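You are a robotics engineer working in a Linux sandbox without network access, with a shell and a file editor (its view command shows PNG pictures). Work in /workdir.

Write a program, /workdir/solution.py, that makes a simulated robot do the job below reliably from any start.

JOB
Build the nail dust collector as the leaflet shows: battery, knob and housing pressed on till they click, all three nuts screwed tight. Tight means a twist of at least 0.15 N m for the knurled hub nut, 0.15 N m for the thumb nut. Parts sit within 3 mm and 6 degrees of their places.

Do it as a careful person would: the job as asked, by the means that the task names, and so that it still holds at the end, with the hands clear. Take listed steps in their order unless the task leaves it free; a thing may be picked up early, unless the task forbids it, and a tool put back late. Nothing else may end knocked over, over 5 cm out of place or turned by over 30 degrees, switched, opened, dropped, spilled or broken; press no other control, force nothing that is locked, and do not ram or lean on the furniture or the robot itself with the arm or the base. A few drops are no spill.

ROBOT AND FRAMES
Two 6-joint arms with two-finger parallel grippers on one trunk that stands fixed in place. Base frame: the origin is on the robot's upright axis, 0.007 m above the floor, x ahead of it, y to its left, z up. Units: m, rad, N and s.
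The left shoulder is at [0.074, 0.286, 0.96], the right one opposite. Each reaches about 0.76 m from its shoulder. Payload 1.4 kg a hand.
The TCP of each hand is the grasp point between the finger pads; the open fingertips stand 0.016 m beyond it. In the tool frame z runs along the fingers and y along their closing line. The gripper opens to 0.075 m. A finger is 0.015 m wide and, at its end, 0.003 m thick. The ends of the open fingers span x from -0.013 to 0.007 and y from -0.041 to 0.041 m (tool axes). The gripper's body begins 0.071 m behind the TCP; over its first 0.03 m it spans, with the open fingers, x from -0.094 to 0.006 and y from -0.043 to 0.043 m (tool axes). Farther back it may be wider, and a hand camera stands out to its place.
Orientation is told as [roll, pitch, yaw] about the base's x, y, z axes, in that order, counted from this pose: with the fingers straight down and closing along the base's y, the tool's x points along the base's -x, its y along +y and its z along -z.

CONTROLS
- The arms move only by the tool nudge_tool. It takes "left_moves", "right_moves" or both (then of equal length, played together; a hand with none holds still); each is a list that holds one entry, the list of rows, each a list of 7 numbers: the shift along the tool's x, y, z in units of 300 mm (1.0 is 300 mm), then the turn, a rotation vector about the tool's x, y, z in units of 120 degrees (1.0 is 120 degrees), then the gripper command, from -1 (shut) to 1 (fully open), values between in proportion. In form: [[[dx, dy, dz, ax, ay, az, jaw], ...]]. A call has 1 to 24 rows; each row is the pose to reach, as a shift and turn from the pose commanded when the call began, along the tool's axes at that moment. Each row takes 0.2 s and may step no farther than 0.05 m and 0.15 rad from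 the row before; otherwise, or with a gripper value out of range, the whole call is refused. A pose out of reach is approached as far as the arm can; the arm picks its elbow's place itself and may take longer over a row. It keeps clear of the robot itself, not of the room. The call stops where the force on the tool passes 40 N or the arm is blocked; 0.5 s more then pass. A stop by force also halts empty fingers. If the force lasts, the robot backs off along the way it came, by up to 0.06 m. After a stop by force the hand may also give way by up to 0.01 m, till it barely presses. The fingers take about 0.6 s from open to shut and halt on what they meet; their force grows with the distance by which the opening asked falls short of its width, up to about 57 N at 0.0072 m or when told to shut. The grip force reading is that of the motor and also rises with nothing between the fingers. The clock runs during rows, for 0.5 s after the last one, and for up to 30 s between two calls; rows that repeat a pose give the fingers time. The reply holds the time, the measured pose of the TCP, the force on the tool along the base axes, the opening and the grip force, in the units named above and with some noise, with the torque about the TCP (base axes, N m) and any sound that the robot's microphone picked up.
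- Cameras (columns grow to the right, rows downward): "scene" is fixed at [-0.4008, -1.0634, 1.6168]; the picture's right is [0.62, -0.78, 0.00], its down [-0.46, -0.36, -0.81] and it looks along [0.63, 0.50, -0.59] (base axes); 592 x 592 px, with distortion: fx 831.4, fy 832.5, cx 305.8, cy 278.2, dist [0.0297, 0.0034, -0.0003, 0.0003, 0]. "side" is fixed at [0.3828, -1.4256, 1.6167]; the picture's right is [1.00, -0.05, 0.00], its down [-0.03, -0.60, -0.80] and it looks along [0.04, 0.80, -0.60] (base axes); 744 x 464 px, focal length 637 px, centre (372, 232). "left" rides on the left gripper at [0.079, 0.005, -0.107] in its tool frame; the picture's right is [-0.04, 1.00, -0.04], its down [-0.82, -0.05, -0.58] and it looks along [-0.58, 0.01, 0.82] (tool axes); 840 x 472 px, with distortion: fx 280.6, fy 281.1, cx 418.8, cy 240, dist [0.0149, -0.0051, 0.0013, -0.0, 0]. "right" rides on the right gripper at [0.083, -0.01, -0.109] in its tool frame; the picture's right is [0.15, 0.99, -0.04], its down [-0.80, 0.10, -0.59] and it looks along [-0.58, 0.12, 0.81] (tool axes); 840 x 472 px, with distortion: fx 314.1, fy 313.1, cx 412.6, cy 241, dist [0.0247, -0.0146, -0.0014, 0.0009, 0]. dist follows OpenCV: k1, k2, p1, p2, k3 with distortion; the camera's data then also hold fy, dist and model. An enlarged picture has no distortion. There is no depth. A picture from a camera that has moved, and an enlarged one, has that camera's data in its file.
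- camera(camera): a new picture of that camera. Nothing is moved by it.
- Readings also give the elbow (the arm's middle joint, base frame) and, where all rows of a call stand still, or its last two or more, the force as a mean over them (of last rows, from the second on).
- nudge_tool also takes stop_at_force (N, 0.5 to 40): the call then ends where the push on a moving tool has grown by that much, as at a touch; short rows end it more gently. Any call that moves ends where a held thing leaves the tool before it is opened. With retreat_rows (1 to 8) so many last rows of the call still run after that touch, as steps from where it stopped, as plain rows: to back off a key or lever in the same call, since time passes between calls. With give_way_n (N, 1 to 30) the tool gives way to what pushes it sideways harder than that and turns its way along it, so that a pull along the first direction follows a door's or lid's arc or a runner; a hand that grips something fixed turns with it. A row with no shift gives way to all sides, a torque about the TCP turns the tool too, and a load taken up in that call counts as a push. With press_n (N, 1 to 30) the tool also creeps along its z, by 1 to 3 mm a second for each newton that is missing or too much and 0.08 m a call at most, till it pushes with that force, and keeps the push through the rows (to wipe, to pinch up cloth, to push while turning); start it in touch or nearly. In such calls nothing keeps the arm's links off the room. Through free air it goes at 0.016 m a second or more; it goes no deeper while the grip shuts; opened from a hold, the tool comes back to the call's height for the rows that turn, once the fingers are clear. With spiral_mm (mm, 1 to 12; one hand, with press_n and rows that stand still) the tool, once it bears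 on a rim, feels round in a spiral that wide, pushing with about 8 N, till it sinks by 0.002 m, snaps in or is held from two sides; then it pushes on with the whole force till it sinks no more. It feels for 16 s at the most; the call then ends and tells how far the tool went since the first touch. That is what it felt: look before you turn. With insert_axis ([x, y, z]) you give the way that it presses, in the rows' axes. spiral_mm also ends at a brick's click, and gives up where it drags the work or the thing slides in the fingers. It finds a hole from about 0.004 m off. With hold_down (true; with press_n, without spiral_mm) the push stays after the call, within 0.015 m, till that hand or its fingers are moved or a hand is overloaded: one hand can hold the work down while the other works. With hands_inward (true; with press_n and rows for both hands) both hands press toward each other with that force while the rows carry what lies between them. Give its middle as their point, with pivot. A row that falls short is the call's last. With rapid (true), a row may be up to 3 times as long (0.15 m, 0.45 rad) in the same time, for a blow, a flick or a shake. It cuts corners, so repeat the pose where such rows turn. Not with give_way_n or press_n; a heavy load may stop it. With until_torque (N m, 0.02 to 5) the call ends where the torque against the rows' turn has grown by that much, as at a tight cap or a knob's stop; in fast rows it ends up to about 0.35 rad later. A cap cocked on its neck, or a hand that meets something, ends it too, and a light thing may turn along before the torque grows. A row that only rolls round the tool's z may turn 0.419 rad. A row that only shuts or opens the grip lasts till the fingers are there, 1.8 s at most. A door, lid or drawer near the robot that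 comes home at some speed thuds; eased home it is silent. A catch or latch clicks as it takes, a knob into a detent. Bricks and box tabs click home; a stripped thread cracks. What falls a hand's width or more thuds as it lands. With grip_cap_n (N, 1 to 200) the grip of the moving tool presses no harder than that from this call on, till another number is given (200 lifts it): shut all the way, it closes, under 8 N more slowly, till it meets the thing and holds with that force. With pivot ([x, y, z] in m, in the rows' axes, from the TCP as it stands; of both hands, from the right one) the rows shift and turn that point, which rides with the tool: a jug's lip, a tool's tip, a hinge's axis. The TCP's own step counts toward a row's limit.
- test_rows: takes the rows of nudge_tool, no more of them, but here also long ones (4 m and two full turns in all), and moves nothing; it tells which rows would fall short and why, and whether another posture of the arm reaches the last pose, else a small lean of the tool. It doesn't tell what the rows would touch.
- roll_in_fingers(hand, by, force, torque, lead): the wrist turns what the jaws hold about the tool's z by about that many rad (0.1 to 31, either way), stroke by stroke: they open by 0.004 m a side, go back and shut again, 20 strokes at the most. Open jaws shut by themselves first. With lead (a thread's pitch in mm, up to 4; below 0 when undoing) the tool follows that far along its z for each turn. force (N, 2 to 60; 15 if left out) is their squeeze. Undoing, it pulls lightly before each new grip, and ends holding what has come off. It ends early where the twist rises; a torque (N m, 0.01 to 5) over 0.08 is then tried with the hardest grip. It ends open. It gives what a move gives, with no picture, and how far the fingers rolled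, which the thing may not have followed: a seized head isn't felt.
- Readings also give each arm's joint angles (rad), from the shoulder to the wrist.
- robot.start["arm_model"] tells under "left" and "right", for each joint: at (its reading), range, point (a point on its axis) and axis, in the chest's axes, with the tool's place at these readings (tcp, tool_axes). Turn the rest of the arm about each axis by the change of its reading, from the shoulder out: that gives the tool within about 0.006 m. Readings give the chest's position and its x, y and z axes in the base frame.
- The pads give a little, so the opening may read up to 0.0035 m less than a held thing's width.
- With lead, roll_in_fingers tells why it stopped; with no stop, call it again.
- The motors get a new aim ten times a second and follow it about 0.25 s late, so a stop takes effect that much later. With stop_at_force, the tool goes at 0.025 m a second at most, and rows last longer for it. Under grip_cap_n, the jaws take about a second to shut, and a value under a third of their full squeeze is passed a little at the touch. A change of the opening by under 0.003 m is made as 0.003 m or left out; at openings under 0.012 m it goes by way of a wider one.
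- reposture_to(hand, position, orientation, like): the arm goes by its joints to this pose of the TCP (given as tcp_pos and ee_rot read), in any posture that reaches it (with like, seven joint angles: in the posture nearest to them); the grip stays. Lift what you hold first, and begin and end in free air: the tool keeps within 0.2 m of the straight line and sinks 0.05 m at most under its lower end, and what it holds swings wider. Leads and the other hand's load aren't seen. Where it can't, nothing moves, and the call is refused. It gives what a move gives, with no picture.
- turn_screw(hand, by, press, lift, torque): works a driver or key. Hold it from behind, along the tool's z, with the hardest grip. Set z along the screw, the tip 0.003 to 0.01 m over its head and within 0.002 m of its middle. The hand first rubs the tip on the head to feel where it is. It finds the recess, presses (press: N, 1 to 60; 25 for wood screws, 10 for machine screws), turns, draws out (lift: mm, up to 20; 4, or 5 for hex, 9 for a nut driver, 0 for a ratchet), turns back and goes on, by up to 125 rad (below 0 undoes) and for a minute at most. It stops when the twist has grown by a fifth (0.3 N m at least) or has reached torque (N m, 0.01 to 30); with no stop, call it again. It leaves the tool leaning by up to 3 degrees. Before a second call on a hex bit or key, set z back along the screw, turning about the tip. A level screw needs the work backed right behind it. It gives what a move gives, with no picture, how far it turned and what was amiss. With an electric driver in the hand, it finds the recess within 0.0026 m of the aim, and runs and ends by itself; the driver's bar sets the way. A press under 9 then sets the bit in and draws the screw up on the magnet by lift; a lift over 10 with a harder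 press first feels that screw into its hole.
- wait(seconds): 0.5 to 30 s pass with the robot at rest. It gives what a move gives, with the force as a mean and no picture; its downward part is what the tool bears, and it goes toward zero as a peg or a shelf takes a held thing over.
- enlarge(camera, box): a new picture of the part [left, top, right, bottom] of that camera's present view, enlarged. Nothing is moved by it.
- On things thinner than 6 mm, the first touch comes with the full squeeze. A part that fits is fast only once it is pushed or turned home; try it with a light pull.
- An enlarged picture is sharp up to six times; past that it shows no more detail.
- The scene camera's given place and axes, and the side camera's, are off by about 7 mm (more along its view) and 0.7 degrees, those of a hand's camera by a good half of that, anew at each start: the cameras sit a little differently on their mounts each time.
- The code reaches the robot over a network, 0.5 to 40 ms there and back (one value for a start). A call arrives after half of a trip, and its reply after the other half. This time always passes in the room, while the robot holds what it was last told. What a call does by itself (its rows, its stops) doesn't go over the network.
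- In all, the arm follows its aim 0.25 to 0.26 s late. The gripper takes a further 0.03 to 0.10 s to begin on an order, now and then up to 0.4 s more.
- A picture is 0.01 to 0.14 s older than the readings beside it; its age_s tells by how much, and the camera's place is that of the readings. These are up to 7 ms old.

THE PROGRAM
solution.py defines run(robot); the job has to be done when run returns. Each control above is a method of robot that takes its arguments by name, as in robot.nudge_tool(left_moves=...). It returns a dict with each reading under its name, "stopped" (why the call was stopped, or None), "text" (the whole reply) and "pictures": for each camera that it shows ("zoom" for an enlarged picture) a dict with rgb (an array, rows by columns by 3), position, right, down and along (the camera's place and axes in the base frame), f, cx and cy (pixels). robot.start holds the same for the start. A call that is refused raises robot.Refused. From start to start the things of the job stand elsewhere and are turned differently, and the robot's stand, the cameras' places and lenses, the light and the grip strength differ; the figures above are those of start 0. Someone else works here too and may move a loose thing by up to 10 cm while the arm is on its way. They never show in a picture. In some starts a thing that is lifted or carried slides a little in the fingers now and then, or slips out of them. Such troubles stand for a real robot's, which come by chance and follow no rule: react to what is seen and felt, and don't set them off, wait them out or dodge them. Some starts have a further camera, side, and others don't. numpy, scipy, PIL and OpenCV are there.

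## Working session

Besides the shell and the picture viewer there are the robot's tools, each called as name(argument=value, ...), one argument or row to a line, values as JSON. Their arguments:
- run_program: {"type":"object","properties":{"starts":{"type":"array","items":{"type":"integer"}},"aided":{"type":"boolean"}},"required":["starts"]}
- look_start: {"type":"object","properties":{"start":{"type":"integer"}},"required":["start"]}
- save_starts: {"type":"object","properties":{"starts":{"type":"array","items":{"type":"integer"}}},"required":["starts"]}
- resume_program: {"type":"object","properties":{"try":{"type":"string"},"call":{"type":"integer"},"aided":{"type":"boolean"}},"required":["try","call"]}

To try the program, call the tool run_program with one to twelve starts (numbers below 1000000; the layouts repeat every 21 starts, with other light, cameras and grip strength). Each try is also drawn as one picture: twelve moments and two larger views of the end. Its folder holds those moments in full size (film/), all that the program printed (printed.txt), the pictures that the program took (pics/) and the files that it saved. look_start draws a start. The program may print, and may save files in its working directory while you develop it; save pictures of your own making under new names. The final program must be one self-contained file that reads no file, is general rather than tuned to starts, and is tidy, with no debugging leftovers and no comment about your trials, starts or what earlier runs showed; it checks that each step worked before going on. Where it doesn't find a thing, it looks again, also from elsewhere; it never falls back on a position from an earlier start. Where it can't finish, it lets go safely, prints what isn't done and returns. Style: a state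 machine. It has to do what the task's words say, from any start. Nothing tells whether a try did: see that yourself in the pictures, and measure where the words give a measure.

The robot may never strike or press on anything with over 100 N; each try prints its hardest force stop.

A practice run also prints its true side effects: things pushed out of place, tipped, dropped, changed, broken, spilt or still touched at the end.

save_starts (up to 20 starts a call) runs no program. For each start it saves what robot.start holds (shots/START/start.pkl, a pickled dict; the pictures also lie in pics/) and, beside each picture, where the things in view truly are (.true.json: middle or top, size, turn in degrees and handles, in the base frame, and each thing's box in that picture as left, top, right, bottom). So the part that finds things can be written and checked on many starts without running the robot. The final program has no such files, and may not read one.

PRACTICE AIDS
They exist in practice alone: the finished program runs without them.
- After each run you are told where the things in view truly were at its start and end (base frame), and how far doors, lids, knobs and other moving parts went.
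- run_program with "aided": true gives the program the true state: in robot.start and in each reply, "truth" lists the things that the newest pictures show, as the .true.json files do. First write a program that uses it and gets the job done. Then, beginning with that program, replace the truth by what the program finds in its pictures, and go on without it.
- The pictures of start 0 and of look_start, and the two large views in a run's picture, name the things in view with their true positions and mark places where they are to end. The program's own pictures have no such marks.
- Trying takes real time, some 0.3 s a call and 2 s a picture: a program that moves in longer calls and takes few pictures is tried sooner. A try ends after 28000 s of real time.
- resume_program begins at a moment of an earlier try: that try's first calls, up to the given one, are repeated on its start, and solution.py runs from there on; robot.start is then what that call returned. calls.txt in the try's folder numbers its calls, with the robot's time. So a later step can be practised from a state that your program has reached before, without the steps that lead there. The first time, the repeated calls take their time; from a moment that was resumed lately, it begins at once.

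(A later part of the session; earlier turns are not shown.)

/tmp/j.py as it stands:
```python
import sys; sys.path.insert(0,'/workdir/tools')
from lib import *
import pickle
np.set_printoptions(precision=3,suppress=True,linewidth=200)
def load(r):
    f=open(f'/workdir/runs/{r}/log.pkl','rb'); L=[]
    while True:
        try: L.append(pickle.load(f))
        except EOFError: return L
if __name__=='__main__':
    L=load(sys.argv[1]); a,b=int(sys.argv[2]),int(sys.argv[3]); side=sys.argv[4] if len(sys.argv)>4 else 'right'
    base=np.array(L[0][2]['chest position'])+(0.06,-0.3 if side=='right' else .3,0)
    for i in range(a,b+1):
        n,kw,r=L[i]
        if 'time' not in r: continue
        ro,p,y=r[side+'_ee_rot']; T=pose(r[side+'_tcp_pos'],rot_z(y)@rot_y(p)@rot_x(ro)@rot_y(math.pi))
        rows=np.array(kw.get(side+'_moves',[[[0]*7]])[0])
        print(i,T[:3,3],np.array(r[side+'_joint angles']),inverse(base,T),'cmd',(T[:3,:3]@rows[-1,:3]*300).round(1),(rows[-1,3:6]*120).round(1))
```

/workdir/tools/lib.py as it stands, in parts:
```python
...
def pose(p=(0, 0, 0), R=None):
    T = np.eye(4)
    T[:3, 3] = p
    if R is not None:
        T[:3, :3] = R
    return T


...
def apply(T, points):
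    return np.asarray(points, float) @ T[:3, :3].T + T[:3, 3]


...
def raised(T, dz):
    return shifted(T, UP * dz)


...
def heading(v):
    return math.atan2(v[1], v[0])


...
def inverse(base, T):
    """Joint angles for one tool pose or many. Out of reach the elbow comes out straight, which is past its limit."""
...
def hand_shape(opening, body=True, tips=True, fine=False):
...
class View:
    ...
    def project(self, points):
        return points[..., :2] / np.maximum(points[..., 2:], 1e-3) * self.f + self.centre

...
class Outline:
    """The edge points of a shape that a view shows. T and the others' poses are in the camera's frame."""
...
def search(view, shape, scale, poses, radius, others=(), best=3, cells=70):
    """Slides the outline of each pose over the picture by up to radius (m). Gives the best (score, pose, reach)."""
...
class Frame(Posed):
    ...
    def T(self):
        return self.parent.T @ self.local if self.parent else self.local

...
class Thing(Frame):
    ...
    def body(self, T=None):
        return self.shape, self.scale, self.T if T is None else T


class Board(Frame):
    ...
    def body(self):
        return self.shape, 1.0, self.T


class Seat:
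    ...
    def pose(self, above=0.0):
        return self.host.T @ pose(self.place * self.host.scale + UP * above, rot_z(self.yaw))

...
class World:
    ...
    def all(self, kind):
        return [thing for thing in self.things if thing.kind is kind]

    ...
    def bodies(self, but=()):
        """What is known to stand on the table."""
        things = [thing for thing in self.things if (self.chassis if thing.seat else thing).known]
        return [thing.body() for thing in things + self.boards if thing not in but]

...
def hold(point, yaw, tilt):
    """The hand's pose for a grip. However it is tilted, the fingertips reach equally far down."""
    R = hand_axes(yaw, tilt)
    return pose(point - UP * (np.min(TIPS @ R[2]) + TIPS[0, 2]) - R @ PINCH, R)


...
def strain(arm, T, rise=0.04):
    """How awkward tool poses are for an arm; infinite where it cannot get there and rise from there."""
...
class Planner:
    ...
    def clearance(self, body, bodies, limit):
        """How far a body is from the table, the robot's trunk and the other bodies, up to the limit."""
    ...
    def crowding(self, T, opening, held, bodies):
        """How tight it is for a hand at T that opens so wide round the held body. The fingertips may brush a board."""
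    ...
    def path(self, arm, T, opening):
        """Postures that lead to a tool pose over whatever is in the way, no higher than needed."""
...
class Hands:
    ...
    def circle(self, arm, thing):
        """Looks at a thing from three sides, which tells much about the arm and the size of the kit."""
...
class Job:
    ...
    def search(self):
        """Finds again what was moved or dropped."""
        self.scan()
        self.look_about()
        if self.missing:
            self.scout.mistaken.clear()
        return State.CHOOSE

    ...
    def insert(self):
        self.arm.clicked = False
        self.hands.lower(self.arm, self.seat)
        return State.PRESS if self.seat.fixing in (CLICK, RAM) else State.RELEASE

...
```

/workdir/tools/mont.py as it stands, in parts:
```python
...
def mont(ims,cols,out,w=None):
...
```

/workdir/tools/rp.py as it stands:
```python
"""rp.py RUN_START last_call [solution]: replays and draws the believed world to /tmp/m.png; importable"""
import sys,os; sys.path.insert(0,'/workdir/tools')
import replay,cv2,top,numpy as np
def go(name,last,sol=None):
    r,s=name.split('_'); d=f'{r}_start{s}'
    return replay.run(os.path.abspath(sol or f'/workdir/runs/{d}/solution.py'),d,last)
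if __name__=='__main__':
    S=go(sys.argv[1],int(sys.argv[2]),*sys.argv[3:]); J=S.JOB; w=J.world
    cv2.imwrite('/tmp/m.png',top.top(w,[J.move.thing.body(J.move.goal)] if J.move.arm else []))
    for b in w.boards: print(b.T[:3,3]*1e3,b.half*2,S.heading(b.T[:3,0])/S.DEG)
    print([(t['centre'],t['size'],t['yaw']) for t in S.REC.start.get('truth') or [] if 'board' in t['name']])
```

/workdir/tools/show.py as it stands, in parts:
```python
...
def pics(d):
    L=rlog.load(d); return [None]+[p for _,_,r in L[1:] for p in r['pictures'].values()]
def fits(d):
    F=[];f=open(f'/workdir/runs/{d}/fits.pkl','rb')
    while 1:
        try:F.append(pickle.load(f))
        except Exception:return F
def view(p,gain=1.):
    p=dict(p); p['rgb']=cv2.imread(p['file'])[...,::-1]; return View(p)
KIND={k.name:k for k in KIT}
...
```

```bash
cd /workdir && ./lg 021_157 108 120 | cut -c1-150; python /tmp/j.py 021_start157 110 118; python tools/rp.py 021_157 120 > /dev/null; python - <<'E'
import sys; sys.path.insert(0,'/workdir/tools')
import cv2
from show import *
a=cv2.imread('/tmp/m.png'); P=pics('021_start157'); mont([a,cv2.imread(P[61]['file'])],2,'/tmp/m.png',800)
E
```

```text
108 p59  mv r 4 F [-6.6 -2.8 0.3] w 29.2 50.7 z 0.7812 
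109 p59  mv r 1 F [-1.7 -0.5 0.0] w 29.2 49.9 z 0.7792 
110 p59  mv r 1 F [1.0 0.0 0.9] w 29.2 49.9 z 0.7771 
111 p59  mv r 1 F [2.1 1.0 5.2] w 29.2 50.3 z 0.775 
112 p59  mv r 2 F [-0.2 0.3 1.4] w 29.2 49.8 z 0.7754 
113 p59  mv r 3 F [-0.2 1.5 0.1] w 39.2 0.0 z 0.7752 
114 p59  mv r 4 F [3.7 1.0 -0.8] w 39.2 0.0 z 0.801 
115 p59  mv r 1 F [2.1 0.6 -0.9] w 39.2 0.1 z 0.8007 
116 p60  sight r filter ok 0.89 sh 0.61 su 0 [-0.9 -0.1 -0.3 -6.3 -0.1 1.8] err [2.6 4.8 -1.7] tilt 1/0 
116 p60  STATE choose knob scale 0.949 cpu 28 real 202 
116 p60  STATE approach knob knob right cost 9.3 [535. -270.] r 0.67 tilt 46 w 21 
117 p60  mv r 11 F [-1.5 0.0 -1.1] w 36.0 0.0 z 0.8369 
118 p61  exam right knob ok 0.78 sh 0.85 [732.2 -321.6 753.2] err [3.5 3.9 -3.] tilt 0/0 
118 p61  SETBACK approach no way to go on with this part 
118 p61  STATE recover knob 
119 p61  mv r 0 F [-2.1 0.2 -1.1] w 36.0 0.1 z 0.8369 
120 p61  mv r 2 F [2.5 -0.4 -0.4] w 36.0 0.0 z 0.8351 
110 [ 0.572 -0.085  0.777] [0.407 1.196 0.    0.771 0.831 1.641 0.147] [0.406 1.196 0.769 0.831 0.07  0.146] cmd [-0.  0. -3.] [ 0.  0. -0.]
111 [ 0.571 -0.085  0.775] [0.407 1.194 0.    0.78  0.822 1.641 0.147] [0.407 1.193 0.784 0.819 0.07  0.147] cmd [-0.  0. -3.] [0. 0. 0.]
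112 [ 0.571 -0.085  0.775] [0.408 1.189 0.    0.791 0.815 1.641 0.148] [0.408 1.187 0.793 0.813 0.07  0.147] cmd [-1.2  0.3  2.2] [-0.3  0.1  0.1]
113 [ 0.571 -0.085  0.775] [0.407 1.185 0.    0.798 0.81  1.641 0.148] [0.408 1.186 0.797 0.811 0.071 0.149] cmd [0. 0. 0.] [ 0. -0.  0.]
114 [ 0.571 -0.086  0.801] [0.407 1.161 0.    0.744 0.89  1.641 0.147] [0.406 1.162 0.74  0.891 0.07  0.148] cmd [-0.  -0.  26.3] [-0.  0. -0.]
115 [ 0.571 -0.086  0.801] [0.407 1.161 0.    0.744 0.888 1.641 0.147] [0.406 1.161 0.743 0.889 0.07  0.148] cmd [0. 0. 0.] [ 0. -0.  0.]
117 [ 0.722 -0.319  0.837] [-0.04   1.26   0.     0.564  0.534  1.501 -0.072] [-0.041  1.263  0.556  0.538 -0.07  -0.072] cmd [  83.4 -260.8   67.6] [  5.  -24.8   9.1]
```

View /tmp/m.png

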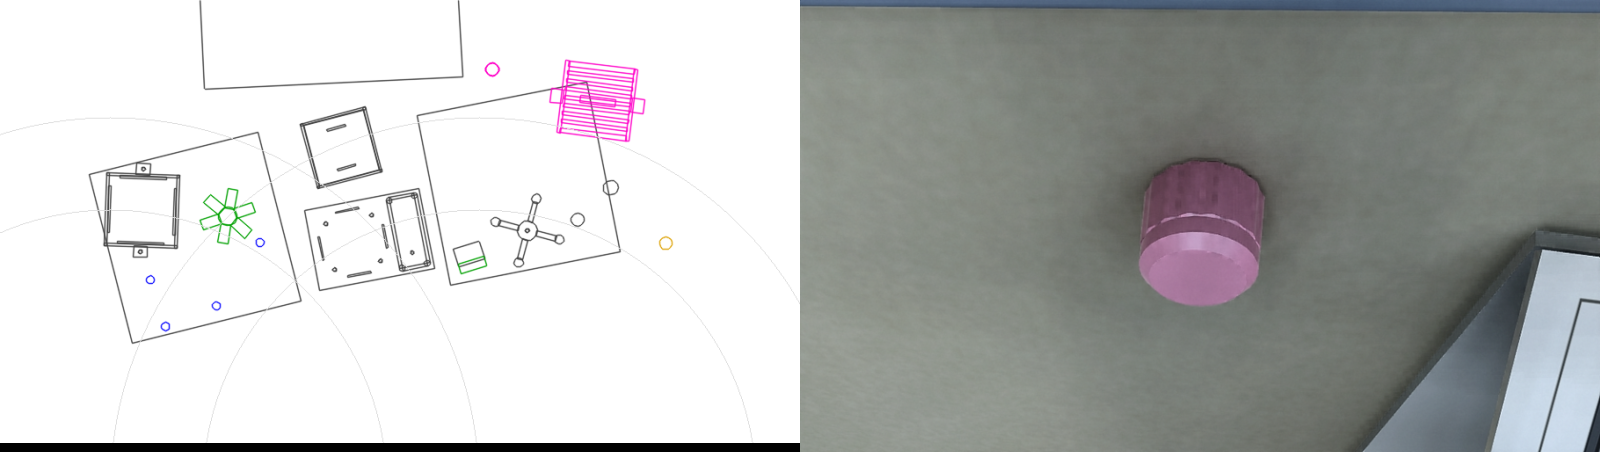

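```bash
cd /workdir && python - <<'E'
import sys; sys.path.insert(0,'/workdir/tools')
import rp,numpy as np
S=rp.go('021_157',121); w=S.JOB.world; P=S.JOB.planner
np.set_printoptions(precision=3)
k=w.all(S.KNOB)[0]; a=w.right; print(a.faults,a.base,w.table.T[2,3],k.T[:3,3])
for t in (41,44,46,48,50,52):
    G=S.hold(np.array([0,0,.0095*k.scale]),S.heading(k.middle-a.base),t*S.DEG); T=S.pose(k.T[:3,3])@G
    print(t,S.strain(a,T),S.inverse(a.base,T)-a.faults[:6],S.inverse(a.base,S.raised(T,.04))[2],P.clearance((S.hand_shape(37,tips=False),1.,T),w.bodies([k]),.05),P.crowding(T,.037,k.body(),w.bodies([k])))
E
./lg 021_156 195 245 'STATE|fit|SETB|CALL|held' | cut -c1-140
```

```text
APPROACH: no way to go on with this part
stop at 122
quit
[-0.007 -0.001  0.001 -0.016 -0.028 -0.017 -0.     0.     0.    -0.    -0.     0.001  0.    -0.    -0.003] [ 0.06 -0.3   0.96] 0.7451401239255493 [ 0.737 -0.32   0.745]
41 inf [-0.023  1.543  0.239  0.659  0.028  0.017] 0.24017 0.01864373349172227 0.0
44 inf [-0.023  1.512  0.33   0.547  0.028  0.017] 0.24017 0.013789634602159474 0.0012292666835723022
46 inf [-0.023  1.396  0.588  0.37   0.028  0.017] 0.547279144986166 0.009333512174001767 0.6048919063941589
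48 3.0812644260442212 [-0.023  1.342  0.721  0.256  0.028  0.017] 0.6995761611931786 0.004860045465934323 2.3205213579107697
50 3.1307253961590487 [-0.023  1.304  0.822  0.158  0.028  0.017] 0.8101755803676987 0.0003746847080564903 inf
52 3.303200092730614 [-0.023  1.276  0.904  0.069  0.028  0.017] 0.9001138436562103 -0.0038828949668528335 inf
196 p95  held damper ok 0.57/0.66 err [9.7 -2.1 -3.6] tilt 0/1 
196 p95  fit [0.4 -1.3 16.9 -4.3 -2.6 0.] lag [-0.5 -0.2 -4.3] F [-0.4 -0.1 4.8] 
198 p96  held damper ok 0.57/0.66 err [9. -1.4 -2.7] tilt 0/1 
198 p96  fit [-0.3 -0.6 17.9 -1.6 0.6 0.] lag [-0.6 -0.5 0.4] F [-2.1 1.3 0.] 
200 p97  held damper ok 0.57/0.66 err [9.4 -1. -3.5] tilt 0/1 
200 p97  fit [-1. -0.2 21.1 0.2 3. 0.] lag [0.4 -0.9 2.5] F [0. -0.3 -1.3] 
202 p98  held damper ok 0.56/0.66 err [9.4 -1.9 -2.9] tilt 0/2 
202 p98  fit [2.2 -0.9 25.7 3.1 -6.3 0.] lag [-1.3 0.2 -0.2] F [0.8 -1.1 0.2] 
204 p99  held damper ok 0.57/0.66 err [9. -1.4 -2.6] tilt 1/1 
204 p99  fit [-1.2 0.5 22. 4.7 5.2 -0.] lag [-0.3 -1. 1.] F [1.8 -1.5 -0.6] 
206 p100  held damper ok 0.58/0.66 err [9.1 -1.4 -3.6] tilt 0/1 
206 p100  fit [0. -0.5 23.1 1.3 -0.1 -0.] lag [0. -0.4 1.1] F [2. -0.6 0.9] 
208 p101  held damper ok 0.58/0.66 err [9.3 -1.7 -3.4] tilt 0/1 
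208 p101  fit [0.3 -0.8 21.2 -0.5 -2.3 0.] lag [0.1 -0.5 0.1] F [0.9 0.7 -0.1] 
210 p102  held damper ok 0.58/0.66 err [9.2 -1.6 -3.1] tilt 0/1 
210 p102  fit [0.1 -0.6 18.6 -0.4 -2.3 0.] lag [0.1 -0.6 -0.2] F [-0.8 -0.1 0.3] 
212 p103  held damper ok 0.57/0.66 err [8.9 -2.4 -3.5] tilt 0/1 
212 p103  fit [0.8 -1.3 17.2 -1.9 -4.1 0.] lag [-0.3 0.3 -1.6] F [-0.1 0.3 1.9] 
214 p104  held damper ok 0.20/0.69 err [9.5 -2.7 -3.7] tilt 0/2 
214 p104  fit [1.3 -1.7 16.9 -3.3 -4.7 0.] lag [-0.9 -0.1 -3.3] F [-2.5 2.4 3.8] 
216 p105  held damper ok 0.63/0.69 err [9.8 -2. -3.3] tilt 0/2 
216 p105  fit [0.5 -0.9 18.3 1.3 1.9 -0.] lag [-1.1 -0.7 0.2] F [-4.3 3.2 -0.5] 
218 p106  held damper ok 0.63/0.69 err [9.4 -2.4 -2.8] tilt 0/2 
218 p106  fit [-1. -0.5 21.8 -0.5 4.4 0.] lag [-0.2 -0.3 1.3] F [2.6 -2.7 -0.2] 
220 p107  held damper ok 0.62/0.69 err [9.8 -1.7 -3.] tilt 0/2 
220 p107  fit [0.4 0.1 24.7 -3.4 -3.2 0.] lag [0. -0.1 -0.1] F [-1. 0.6 -0.3] 
222 p108  held damper ok 0.61/0.69 err [9.5 -2.2 -3.7] tilt 0/2 
222 p108  fit [1.1 0.5 22.9 -4.1 -4. 0.] lag [-0.1 -0.2 -1.1] F [-0.4 1.1 0.4] 
224 p109  held damper ok 0.61/0.69 err [10.6 -2.3 -4.] tilt 0/2 
224 p109  fit [1.1 0.5 19.7 -4.4 -5. 0.] lag [-0.1 0.3 -0.7] F [0.2 -0.1 1.8] 
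226 p110  held damper ok 0.45/0.72 err [10.9 -2. -4.2] tilt 5/8 
226 p110  fit [1.5 0.4 16.5 -65.5 -70.4 0.2] lag [-0.2 0.3 -0.4] F [1.3 -0.8 1.6] 
228 p111  held damper ok 0.73/0.72 err [10.9 -3. -3.5] tilt 5/7 
228 p111  fit [1.4 0.4 17.2 -63.8 -68.7 0.2] lag [-0.2 0.5 1.2] F [-2.9 1.4 -0.4] 
230 p112  held damper ok 0.73/0.72 err [9.6 -2.5 -3.7] tilt 0/2 
230 p112  fit [-1.8 2.5 23.1 0.4 4.2 0.] lag [0.4 -0. 0.9] F [1.4 -0.7 0.5] 
232 p113  held damper ok 0.72/0.72 err [9.1 -2.2 -4.2] tilt 0/2 
232 p113  fit [-1. -0.3 24.6 -2.9 0.9 0.] lag [-0.4 0.5 -0.2] F [-2.5 2.4 -0.3] 
234 p114  held damper ok 0.73/0.72 err [9. -2.2 -3.6] tilt 0/2 
234 p114  fit [-1.9 -0.4 22.3 -1.7 3.9 0.] lag [-0.4 0.5 -0.8] F [-0.5 -0.1 1.] 
236 p115  held damper ok 0.73/0.72 err [9.1 -1.4 -3.2] tilt 0/2 
236 p115  fit [-2.8 0.3 18.7 -0.5 5.6 0.] lag [0.3 -0.2 -0.3] F [-1.6 1. 1.2] 
238 p116  held damper ok 0.74/0.72 err [8.7 -2. -3.9] tilt 0/2 
238 p116  fit [-1.9 -0.3 17. 2.6 -0.6 -0.] lag [0.5 -0.1 -1.5] F [1.6 -0.2 2.7] 
240 p117  held damper ok 0.13/0.75 err [9.9 -2.9 -5.2] tilt 4/6 
240 p117  fit [-0.7 -1.4 15.7 -42.6 -50.4 0.3] lag [0.1 0.1 -2.1] F [-0.3 0.5 2.4] 
242 p118  held damper ok 0.74/0.75 err [9.7 -2.9 -5.1] tilt 4/6 
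242 p118  fit [-0.8 -1.2 17.8 -41.3 -48.8 0.2] lag [-0.3 0.4 -0.4] F [-3.2 3. -0.3] 
245 p119  held damper ok 0.25/0.76 err [9.9 -2.4 -4.7] tilt 9/12 
245 p119  fit [-22.2 14.7 -0.7 -127.9 -106.6 -1.3] lag [-0.6 0.7 -0.4] F [-1.5 1. 0.7] 
245 p119  SETBACK insert the damper has turned between the fingers 
245 p119  STATE recover damper 
```

```bash
cd /workdir && cat > /tmp/dm.py <<'E'
import glob,re,collections,sys
import numpy as np
for f in sorted(glob.glob('/workdir/runs/0[12][0-9]_start*/my.txt')):
    if f<'/workdir/runs/'+sys.argv[1] : continue
    st=None; out=None
    for l in open(f):
        m=re.search(r'scale ([\d.]+)',l)
        if m: sc=float(m[1])
        m=re.search(r'STATE carry damper damper (\w+) cost ([\d.]+) seat r [\d.]+ tilt (\d+) w (\d+)',l)
        if m: head=f'{f[14:17]}_{f[23:26]} {l.split()[0][1:]:>4} {m[1][0]} t{m[3]:>2} s{sc:.2f}'
        if 'STATE' in l:
            if out is not None: print(head,'OK ' if 'release' in l else 'BAD',' '.join(out))
            out=[] if 'insert damper' in l else None; prev=None
        if out is not None and '    fit [' in l:
            v=[float(x) for x in l.split('fit [')[1].split(']')[0].split()]; v[2]/=sc; F=float(l.split('F [')[1].split(']')[0].split()[2])
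            if prev and prev[2]>19.6>=v[2]: out.append('| (%.1f,%.1f)>(%.1f,%.1f)'%(*prev[:2],*v[:2]))
            if v[2]<=19.6: out.append('%.0f/%.0f'%(v[2],F))
            prev=v
E
python /tmp/dm.py 021 | cut -c1-260
```

```text
021_149  166 r t 7 s0.96 OK  | (-0.3,0.4)>(0.4,0.6) 18/1 16/0 14/1
021_149  196 r t13 s0.96 OK  | (-0.1,-0.0)>(1.1,-0.1) 20/-0 18/1 15/1 13/-0
021_149  230 r t 8 s0.96 OK  | (-0.4,0.6)>(1.0,0.1) 18/0 15/1 13/1
021_149  256 r t13 s0.95 OK  | (0.8,1.2)>(0.7,1.2) 19/4 | (-0.1,-0.5)>(1.2,-0.5) 18/-0 16/0 13/-0
021_150  192 l t14 s0.94 OK  | (0.4,-0.3)>(-0.1,-0.2) 17/-0 13/0
021_150  222 l t26 s0.95 OK  | (-0.9,0.9)>(-0.4,0.6) 18/1 15/-0 12/0
021_150  257 l t20 s0.95 OK  | (-0.3,0.9)>(0.6,-0.5) 19/0 16/1 13/0
021_154  222 r t 7 s0.93 OK  | (1.0,-0.1)>(0.1,-0.3) 19/0 17/1 12/-1
021_154  256 r t14 s0.93 OK  | (-0.3,0.2)>(0.2,0.4) 20/6 | (-0.8,0.0)>(0.5,0.4) 19/0 16/1 14/0
021_154  317 r t14 s0.93 OK  | (0.4,0.6)>(0.8,0.2) 17/0 14/1
021_154  366 r t14 s0.93 OK  | (0.8,-0.0)>(0.6,-0.2) 19/-1 15/-0 13/1
021_155  172 r t 7 s1.01 OK  | (0.7,1.0)>(-0.1,0.0) 17/1 13/0
021_155  198 r t 8 s1.01 OK  | (0.6,1.0)>(1.1,-0.6) 19/1 16/-0 14/1
021_155  234 r t 7 s1.01 OK  | (0.1,0.2)>(0.4,0.5) 19/1 16/0 14/1
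021_155  260 r t 8 s1.01 OK  | (-0.0,0.7)>(0.3,-0.2) 19/1 15/1 13/0
021_156  174 l t20 s0.93 BAD | (0.8,0.1)>(0.8,0.1) 19/4 | (-0.5,-0.5)>(0.2,-1.1) 19/3 18/5 19/0 | (0.1,-0.6)>(0.8,-1.3) 18/2 18/4 | (1.1,0.5)>(1.5,0.4) 18/2 18/-0 | (-2.8,0.3)>(-1.9,-0.3) 18/3 17/2 19/-0 -1/1
021_156  269 r t13 s0.93 OK  | (-1.0,0.8)>(-0.8,1.0) 19/4 | (1.5,-0.4)>(1.0,0.1) 18/0 15/1 13/1
021_156  316 r t27 s0.93 OK  | (0.5,0.3)>(0.8,0.7) 17/-0 13/-1
021_156  345 l t27 s0.93 BAD | (0.8,-0.2)>(-0.4,0.8) 18/2 18/2 17/3 18/0 | (0.9,0.8)>(0.3,1.2) 18/-0 17/3 17/3 16/4 17/0 -1/2
021_156  403 r t14 s0.93 BAD | (0.8,0.5)>(0.0,0.3) 19/3 18/4 18/0 | (-0.0,-0.0)>(-0.2,-0.1) 19/1
021_156  426 r t 9 s0.93 BAD | (0.3,0.6)>(-0.5,0.0) 18/2 17/3 17/7 18/-1 | (-0.3,0.4)>(-0.2,0.3) 18/3 18/5 | (0.4,-0.9)>(0.4,-0.9) 18/2 18/6 19/-1 | (1.5,0.5)>(0.6,-0.0) 18/0 18/4 | (-2.6,-0.5)>(-2.6,-0.4) 18/0 18/3 18/6 19/-1 | (1.4,-1.7)>(2.7,-0.9) 19/1 18/6
021_156  556 r t13 s0.93 BAD | (1.5,0.6)>(-0.3,0.1) 19/2 18/2 17/4 20/-1 | (-0.5,-0.3)>(0.2,-0.8) 20/0 17/3 17/8 | (0.3,0.2)>(0.0,0.1) 18/-0 17/6 19/-1 | (1.1,1.4)>(0.7,1.3) 18/0 17/4 | (-2.0,-0.2)>(-1.8,-0.0) 17/2 17/8 19/-1 | (2.9,-2.4)>(1.3,-3.1) 18/0 17/1 
021_156  672 r t12 s0.93 BAD | (-0.8,0.5)>(-0.1,0.3) 19/1 17/6 19/-0 | (1.0,0.5)>(0.2,0.1) 19/1 17/2 17/8 18/-1 | (0.8,0.1)>(0.3,-0.2) 19/-1 17/2 17/9 19/-1 | (1.7,0.6)>(1.1,1.0) 18/1 17/6 18/-1 | (-2.3,0.2)>(-2.4,0.6) 19/-1 17/3 17/5 | (1.3,-1.9)>(1.4,-2.4) 1
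021_158  199 r t 7 s0.99 OK  | (0.3,0.2)>(0.1,0.0) 17/0 14/-0
021_158  230 l t20 s0.99 OK  | (1.2,-0.0)>(0.6,0.5) 18/-0 16/1 13/1
021_158  262 l t26 s0.99 OK  | (-0.1,0.4)>(0.7,-0.3) 19/2 18/1 14/-0
021_158  327 r t21 s0.99 BAD 
021_158  333 r t 5 s0.99 BAD | (0.1,0.3)>(0.1,0.3) 19/2 19/4 | (0.7,0.3)>(0.1,0.1) 19/3
021_158  382 r t14 s0.99 OK  | (0.4,-1.4)>(1.0,-0.5) 16/1 15/0
021_161  151 r t27 s1.01 OK  | (-0.1,1.3)>(0.3,1.0) 19/1 17/0 15/0 13/1
021_161  185 r t34 s1.01 BAD | (-0.5,0.2)>(1.8,1.0) 19/1
021_161  220 r t32 s1.01 BAD | (-0.4,-0.4)>(-0.2,-0.3) 19/2 19/3 18/1 | (0.6,0.1)>(-28.0,-7.7) 5/0 4/0 3/2 3/0 7/-0 6/-1 4/4
021_161  286 r t27 s1.01 BAD | (-0.1,0.8)>(1.1,1.2) 19/4 | (0.7,0.9)>(0.5,-0.0) 19/3 19/3 18/3 | (1.6,0.4)>(-14.4,-3.9) 2/3
021_161  339 r t35 s1.01 OK  | (1.3,0.7)>(0.9,0.8) 18/-0 16/1 14/1
021_161  399 r t15 s1.01 OK  | (0.9,0.1)>(1.8,0.2) 18/0 15/-0 13/0
021_161  460 r t27 s1.01 OK  | (0.6,0.1)>(0.7,0.1) 19/0 17/0 15/1
021_162  161 l t 7 s0.97 OK  | (0.0,0.1)>(0.2,0.1) 18/1 15/-0 13/0
021_162  195 l t21 s0.97 OK  | (0.8,0.1)>(1.0,-0.1) 17/0 15/1 12/-1
021_164  187 r t14 s0.95 OK  | (0.0,-0.3)>(0.4,0.2) 19/0 15/0 11/-0
021_164  254 r t20 s0.95 OK  | (1.9,-0.6)>(0.6,0.2) 19/0 18/-0 16/1 12/0
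021_164  313 r t 7 s0.95 OK  | (-1.5,-0.7)>(-0.3,-0.3) 19/0 19/3 14/0
021_164  365 r t14 s0.95 OK  | (1.8,-1.1)>(2.2,-0.3) 19/-0 16/1 12/0
021_167  152 r t 7 s1.00 OK  | (0.5,0.8)>(0.2,0.7) 19/0 16/-0 14/0
021_167  207 r t21 s1.00 OK  | (0.1,0.1)>(0.6,0.3) 19/1 16/1 14/-1
021_167  258 r t 7 s1.00 BAD | (-0.2,0.1)>(1.2,-1.0) 19/1 19/7 19/-0 | (1.4,1.1)>(-0.8,0.6) 19/1 18/5 19/0 | (0.7,-0.6)>(0.7,-0.5) 18/2 18/8 18/1 | (0.4,0.8)>(0.2,0.7) 18/1 18/4 19/-1 | (-2.3,0.2)>(-2.1,0.2) 18/5 18/0 | (2.0,-1.5)>(3.1,-1.5) 19/1 18/6 19/-1 | 
021_167  372 r t 9 s1.01 OK  | (0.3,0.3)>(-0.1,-0.4) 19/1 18/6 19/-1 | (-0.3,0.6)>(-0.5,0.5) 18/3 18/7 | (-0.1,-0.9)>(-0.1,-0.9) 18/3 17/6 18/-1 | (1.3,0.7)>(1.6,0.8) 17/0 15/1
021_167  493 r t20 s1.01 OK  | (0.5,-0.4)>(0.9,-0.3) 17/-0 15/-0 14/0
```

```bash
cd /workdir && ./lg 021_156 672 700 'fit|chassis' | cut -c1-120; cat > tools/crop.py <<'E'
"""crop.py run kind half_px cols width pics…: crops round the thing, raw above and overlay below"""
from show import *
d,kind,half,cols,width=sys.argv[1],sys.argv[2],*map(int,sys.argv[3:6]); P=pics(d); F=fits(d); ims=[]
for a in sys.argv[6:]:
    if '_' in a: d=a; P=pics(d); F=fits(d); continue
    n=int(a.rstrip('r')); v=view(P[n]); im=cv2.imread(P[n]['file']); mine={f[1]:f for f in F if f[0]==n}
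    f=mine[kind]; c=v.project(apply(f[3],KIND[kind].shape.middle*f[2])); z=width/(2*half)
    M=np.array([[z,0,width/2-z*c[0]],[0,z,width/2-z*c[1]]]); im=cv2.warpAffine(im,M,(width,width),flags=cv2.INTER_CUBIC)
    im=(255*(im/255.)**.7).astype('uint8')
    if a[-1]!='r':
        for k,name,sc,T,score,ok,*_ in mine.values():
            for u in Outline(v,KIND[name].shape,sc,T,(),2000 if KIND[name].shape.extent>.03 else 90).uv: cv2.circle(im,tuple(((M@[*u,1])*16).astype(int).tolist()),20,(0,255,255) if name==kind else (0,0,255),-1,cv2.LINE_AA,4)
    cv2.putText(im,a,(5,25),0,.8,(0,0,255),2); ims.append(im)
mont(ims,cols,'/tmp/m.png',width)
E
python tools/crop.py 021_start156 damper 100 4 480 309 310 311 312 313 314 315 316
```

```text
674 p310  sight r chassis ok 0.56 sh 0.46 su 1 [0. 1.7 0.2 -1.5 0.6 -2.6] err [3.7 -1.7 -1.2] tilt 0/0 
674 p310  fit [0.9 -1.3 40.8 -2.6 -2.7 0.] lag [-0. -0.1 -2.1] F [-1.2 -1.6 0.3] 
676 p311  sight r chassis ok 0.57 sh 0.37 su 0 [-0.4 0.3 -0.3 0.3 -1. -0.9] err [3.6 -1.6 -1.2] tilt 0/0 
676 p311  fit [-0.1 1.5 23.8 2.9 -0.3 -0.] lag [-0.2 -1.4 -2.7] F [2.4 0.8 -0.6] 
678 p312  sight r chassis ok 0.57 sh 0.37 su 1 [0.4 -0.8 0. 0.7 1. 1.3] err [3.6 -1.8 -1.2] tilt 0/0 
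678 p312  fit [0.2 1.3 23.1 2.6 -1.4 -0.] lag [-0.5 -1.3 -2.2] F [-0.9 -0.9 0.3] 
680 p313  sight r chassis ok 0.56 sh 0.36 su 0 [-0.3 -0.3 -0.1 0.3 -0.7 0.] err [3.8 -1.8 -1.2] tilt 0/0 
680 p313  fit [-0.9 0.8 21.8 1.5 1.5 -0.] lag [0.1 -1.5 -0.7] F [0.6 0. -0.5] 
682 p314  sight r chassis ok 0.56 sh 0.37 su 1 [0.4 -1.2 0. 0.9 0.8 2.1] err [3.9 -2.1 -1.2] tilt 0/0 
682 p314  fit [-0.8 0.5 20.5 2.1 0.3 -0.] lag [0.3 -0.6 -2.4] F [-0.4 0. 0.8] 
684 p315  sight r chassis ok 0.55 sh 0.36 su 0 [-0. -0.2 -0.2 0. -0.2 0.3] err [3.9 -2.2 -1.2] tilt 0/0 
684 p315  fit [-0.1 0.3 17.5 1.6 0.3 -0.] lag [0.1 -0.7 -2.5] F [0.6 1.2 0.8] 
686 p316  sight r chassis ok 0.54 sh 0.35 su 1 [0.5 0.2 0.3 -0.6 1.4 0.1] err [3.9 -2.1 -1.2] tilt 0/0 
686 p316  fit [0.1 0.5 15.9 2.4 -2.2 -0.] lag [0.4 -1.2 -3.6] F [0.9 0.3 5.6] 
688 p317  sight r chassis ok 0.56 sh 0.36 su 2 [-0.9 -0.5 -0.7 0.6 -2.8 0.5] err [3.9 -2.2 -1.2] tilt 0/0 
688 p317  fit [-0.9 -0.6 17.6 0.1 2.8 -0.] lag [0.6 -0.3 -0.5] F [1.7 1.3 -0.5] 
690 p318  sight r chassis ok 0.53 sh 0.40 su 1 [-0.1 1.3 -0. -1. 0.2 -1.6] err [3.8 -1.9 -1.2] tilt 0/0 
690 p318  fit [1.2 -0.7 23.5 -5.4 -2.3 0.] lag [0.4 -0.9 -0.5] F [0.3 0.7 -1.] 
692 p319  sight r chassis ok 0.53 sh 0.40 su 1 [-0.1 0.8 -0. -0.1 0. -1.3] err [3.7 -1.6 -1.2] tilt 0/0 
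692 p319  fit [0.7 -0.9 23.4 -5.5 -1.3 0.] lag [0.4 -0.8 -0.4] F [2.1 1.6 -0.1] 
694 p320  sight r chassis ok 0.54 sh 0.40 su 1 [0.8 -0.8 0.3 0.9 2.1 1.6] err [3.7 -1.8 -1.2] tilt 0/0 
694 p320  fit [1. 0.4 25.3 1.8 1.4 -0.] lag [-0.4 -0.2 -1.9] F [-2.2 -1.9 0.4] 
696 p321  sight r chassis ok 0.54 sh 0.38 su 1 [-0.8 0.4 -0.4 -0.3 -2.2 -0.9] err [3.7 -1.7 -1.2] tilt 0/0 
696 p321  fit [-1.3 -0.6 20.6 1.4 2.5 -0.] lag [0.9 -0.1 -0.6] F [2.1 0.5 0.2] 
698 p322  sight r chassis ok 0.56 sh 0.36 su 2 [1. -0.1 0.4 -0.2 2.8 0.1] err [3.7 -1.8 -1.2] tilt 0/0 
698 p322  fit [1. 0.5 20. 4.2 -3.5 -0.] lag [0.1 -0.3 -2.5] F [-1.4 -0.3 0.] 
700 p323  sight r chassis ok 0.55 sh 0.36 su 0 [-0.1 0.1 0. -0.2 -0.3 -0.3] err [3.7 -1.7 -1.2] tilt 0/0 
700 p323  fit [0.2 0.1 17.5 3.4 -2.2 -0.] lag [0.2 -0.3 -3.] F [0. 0.6 1.3] 
```

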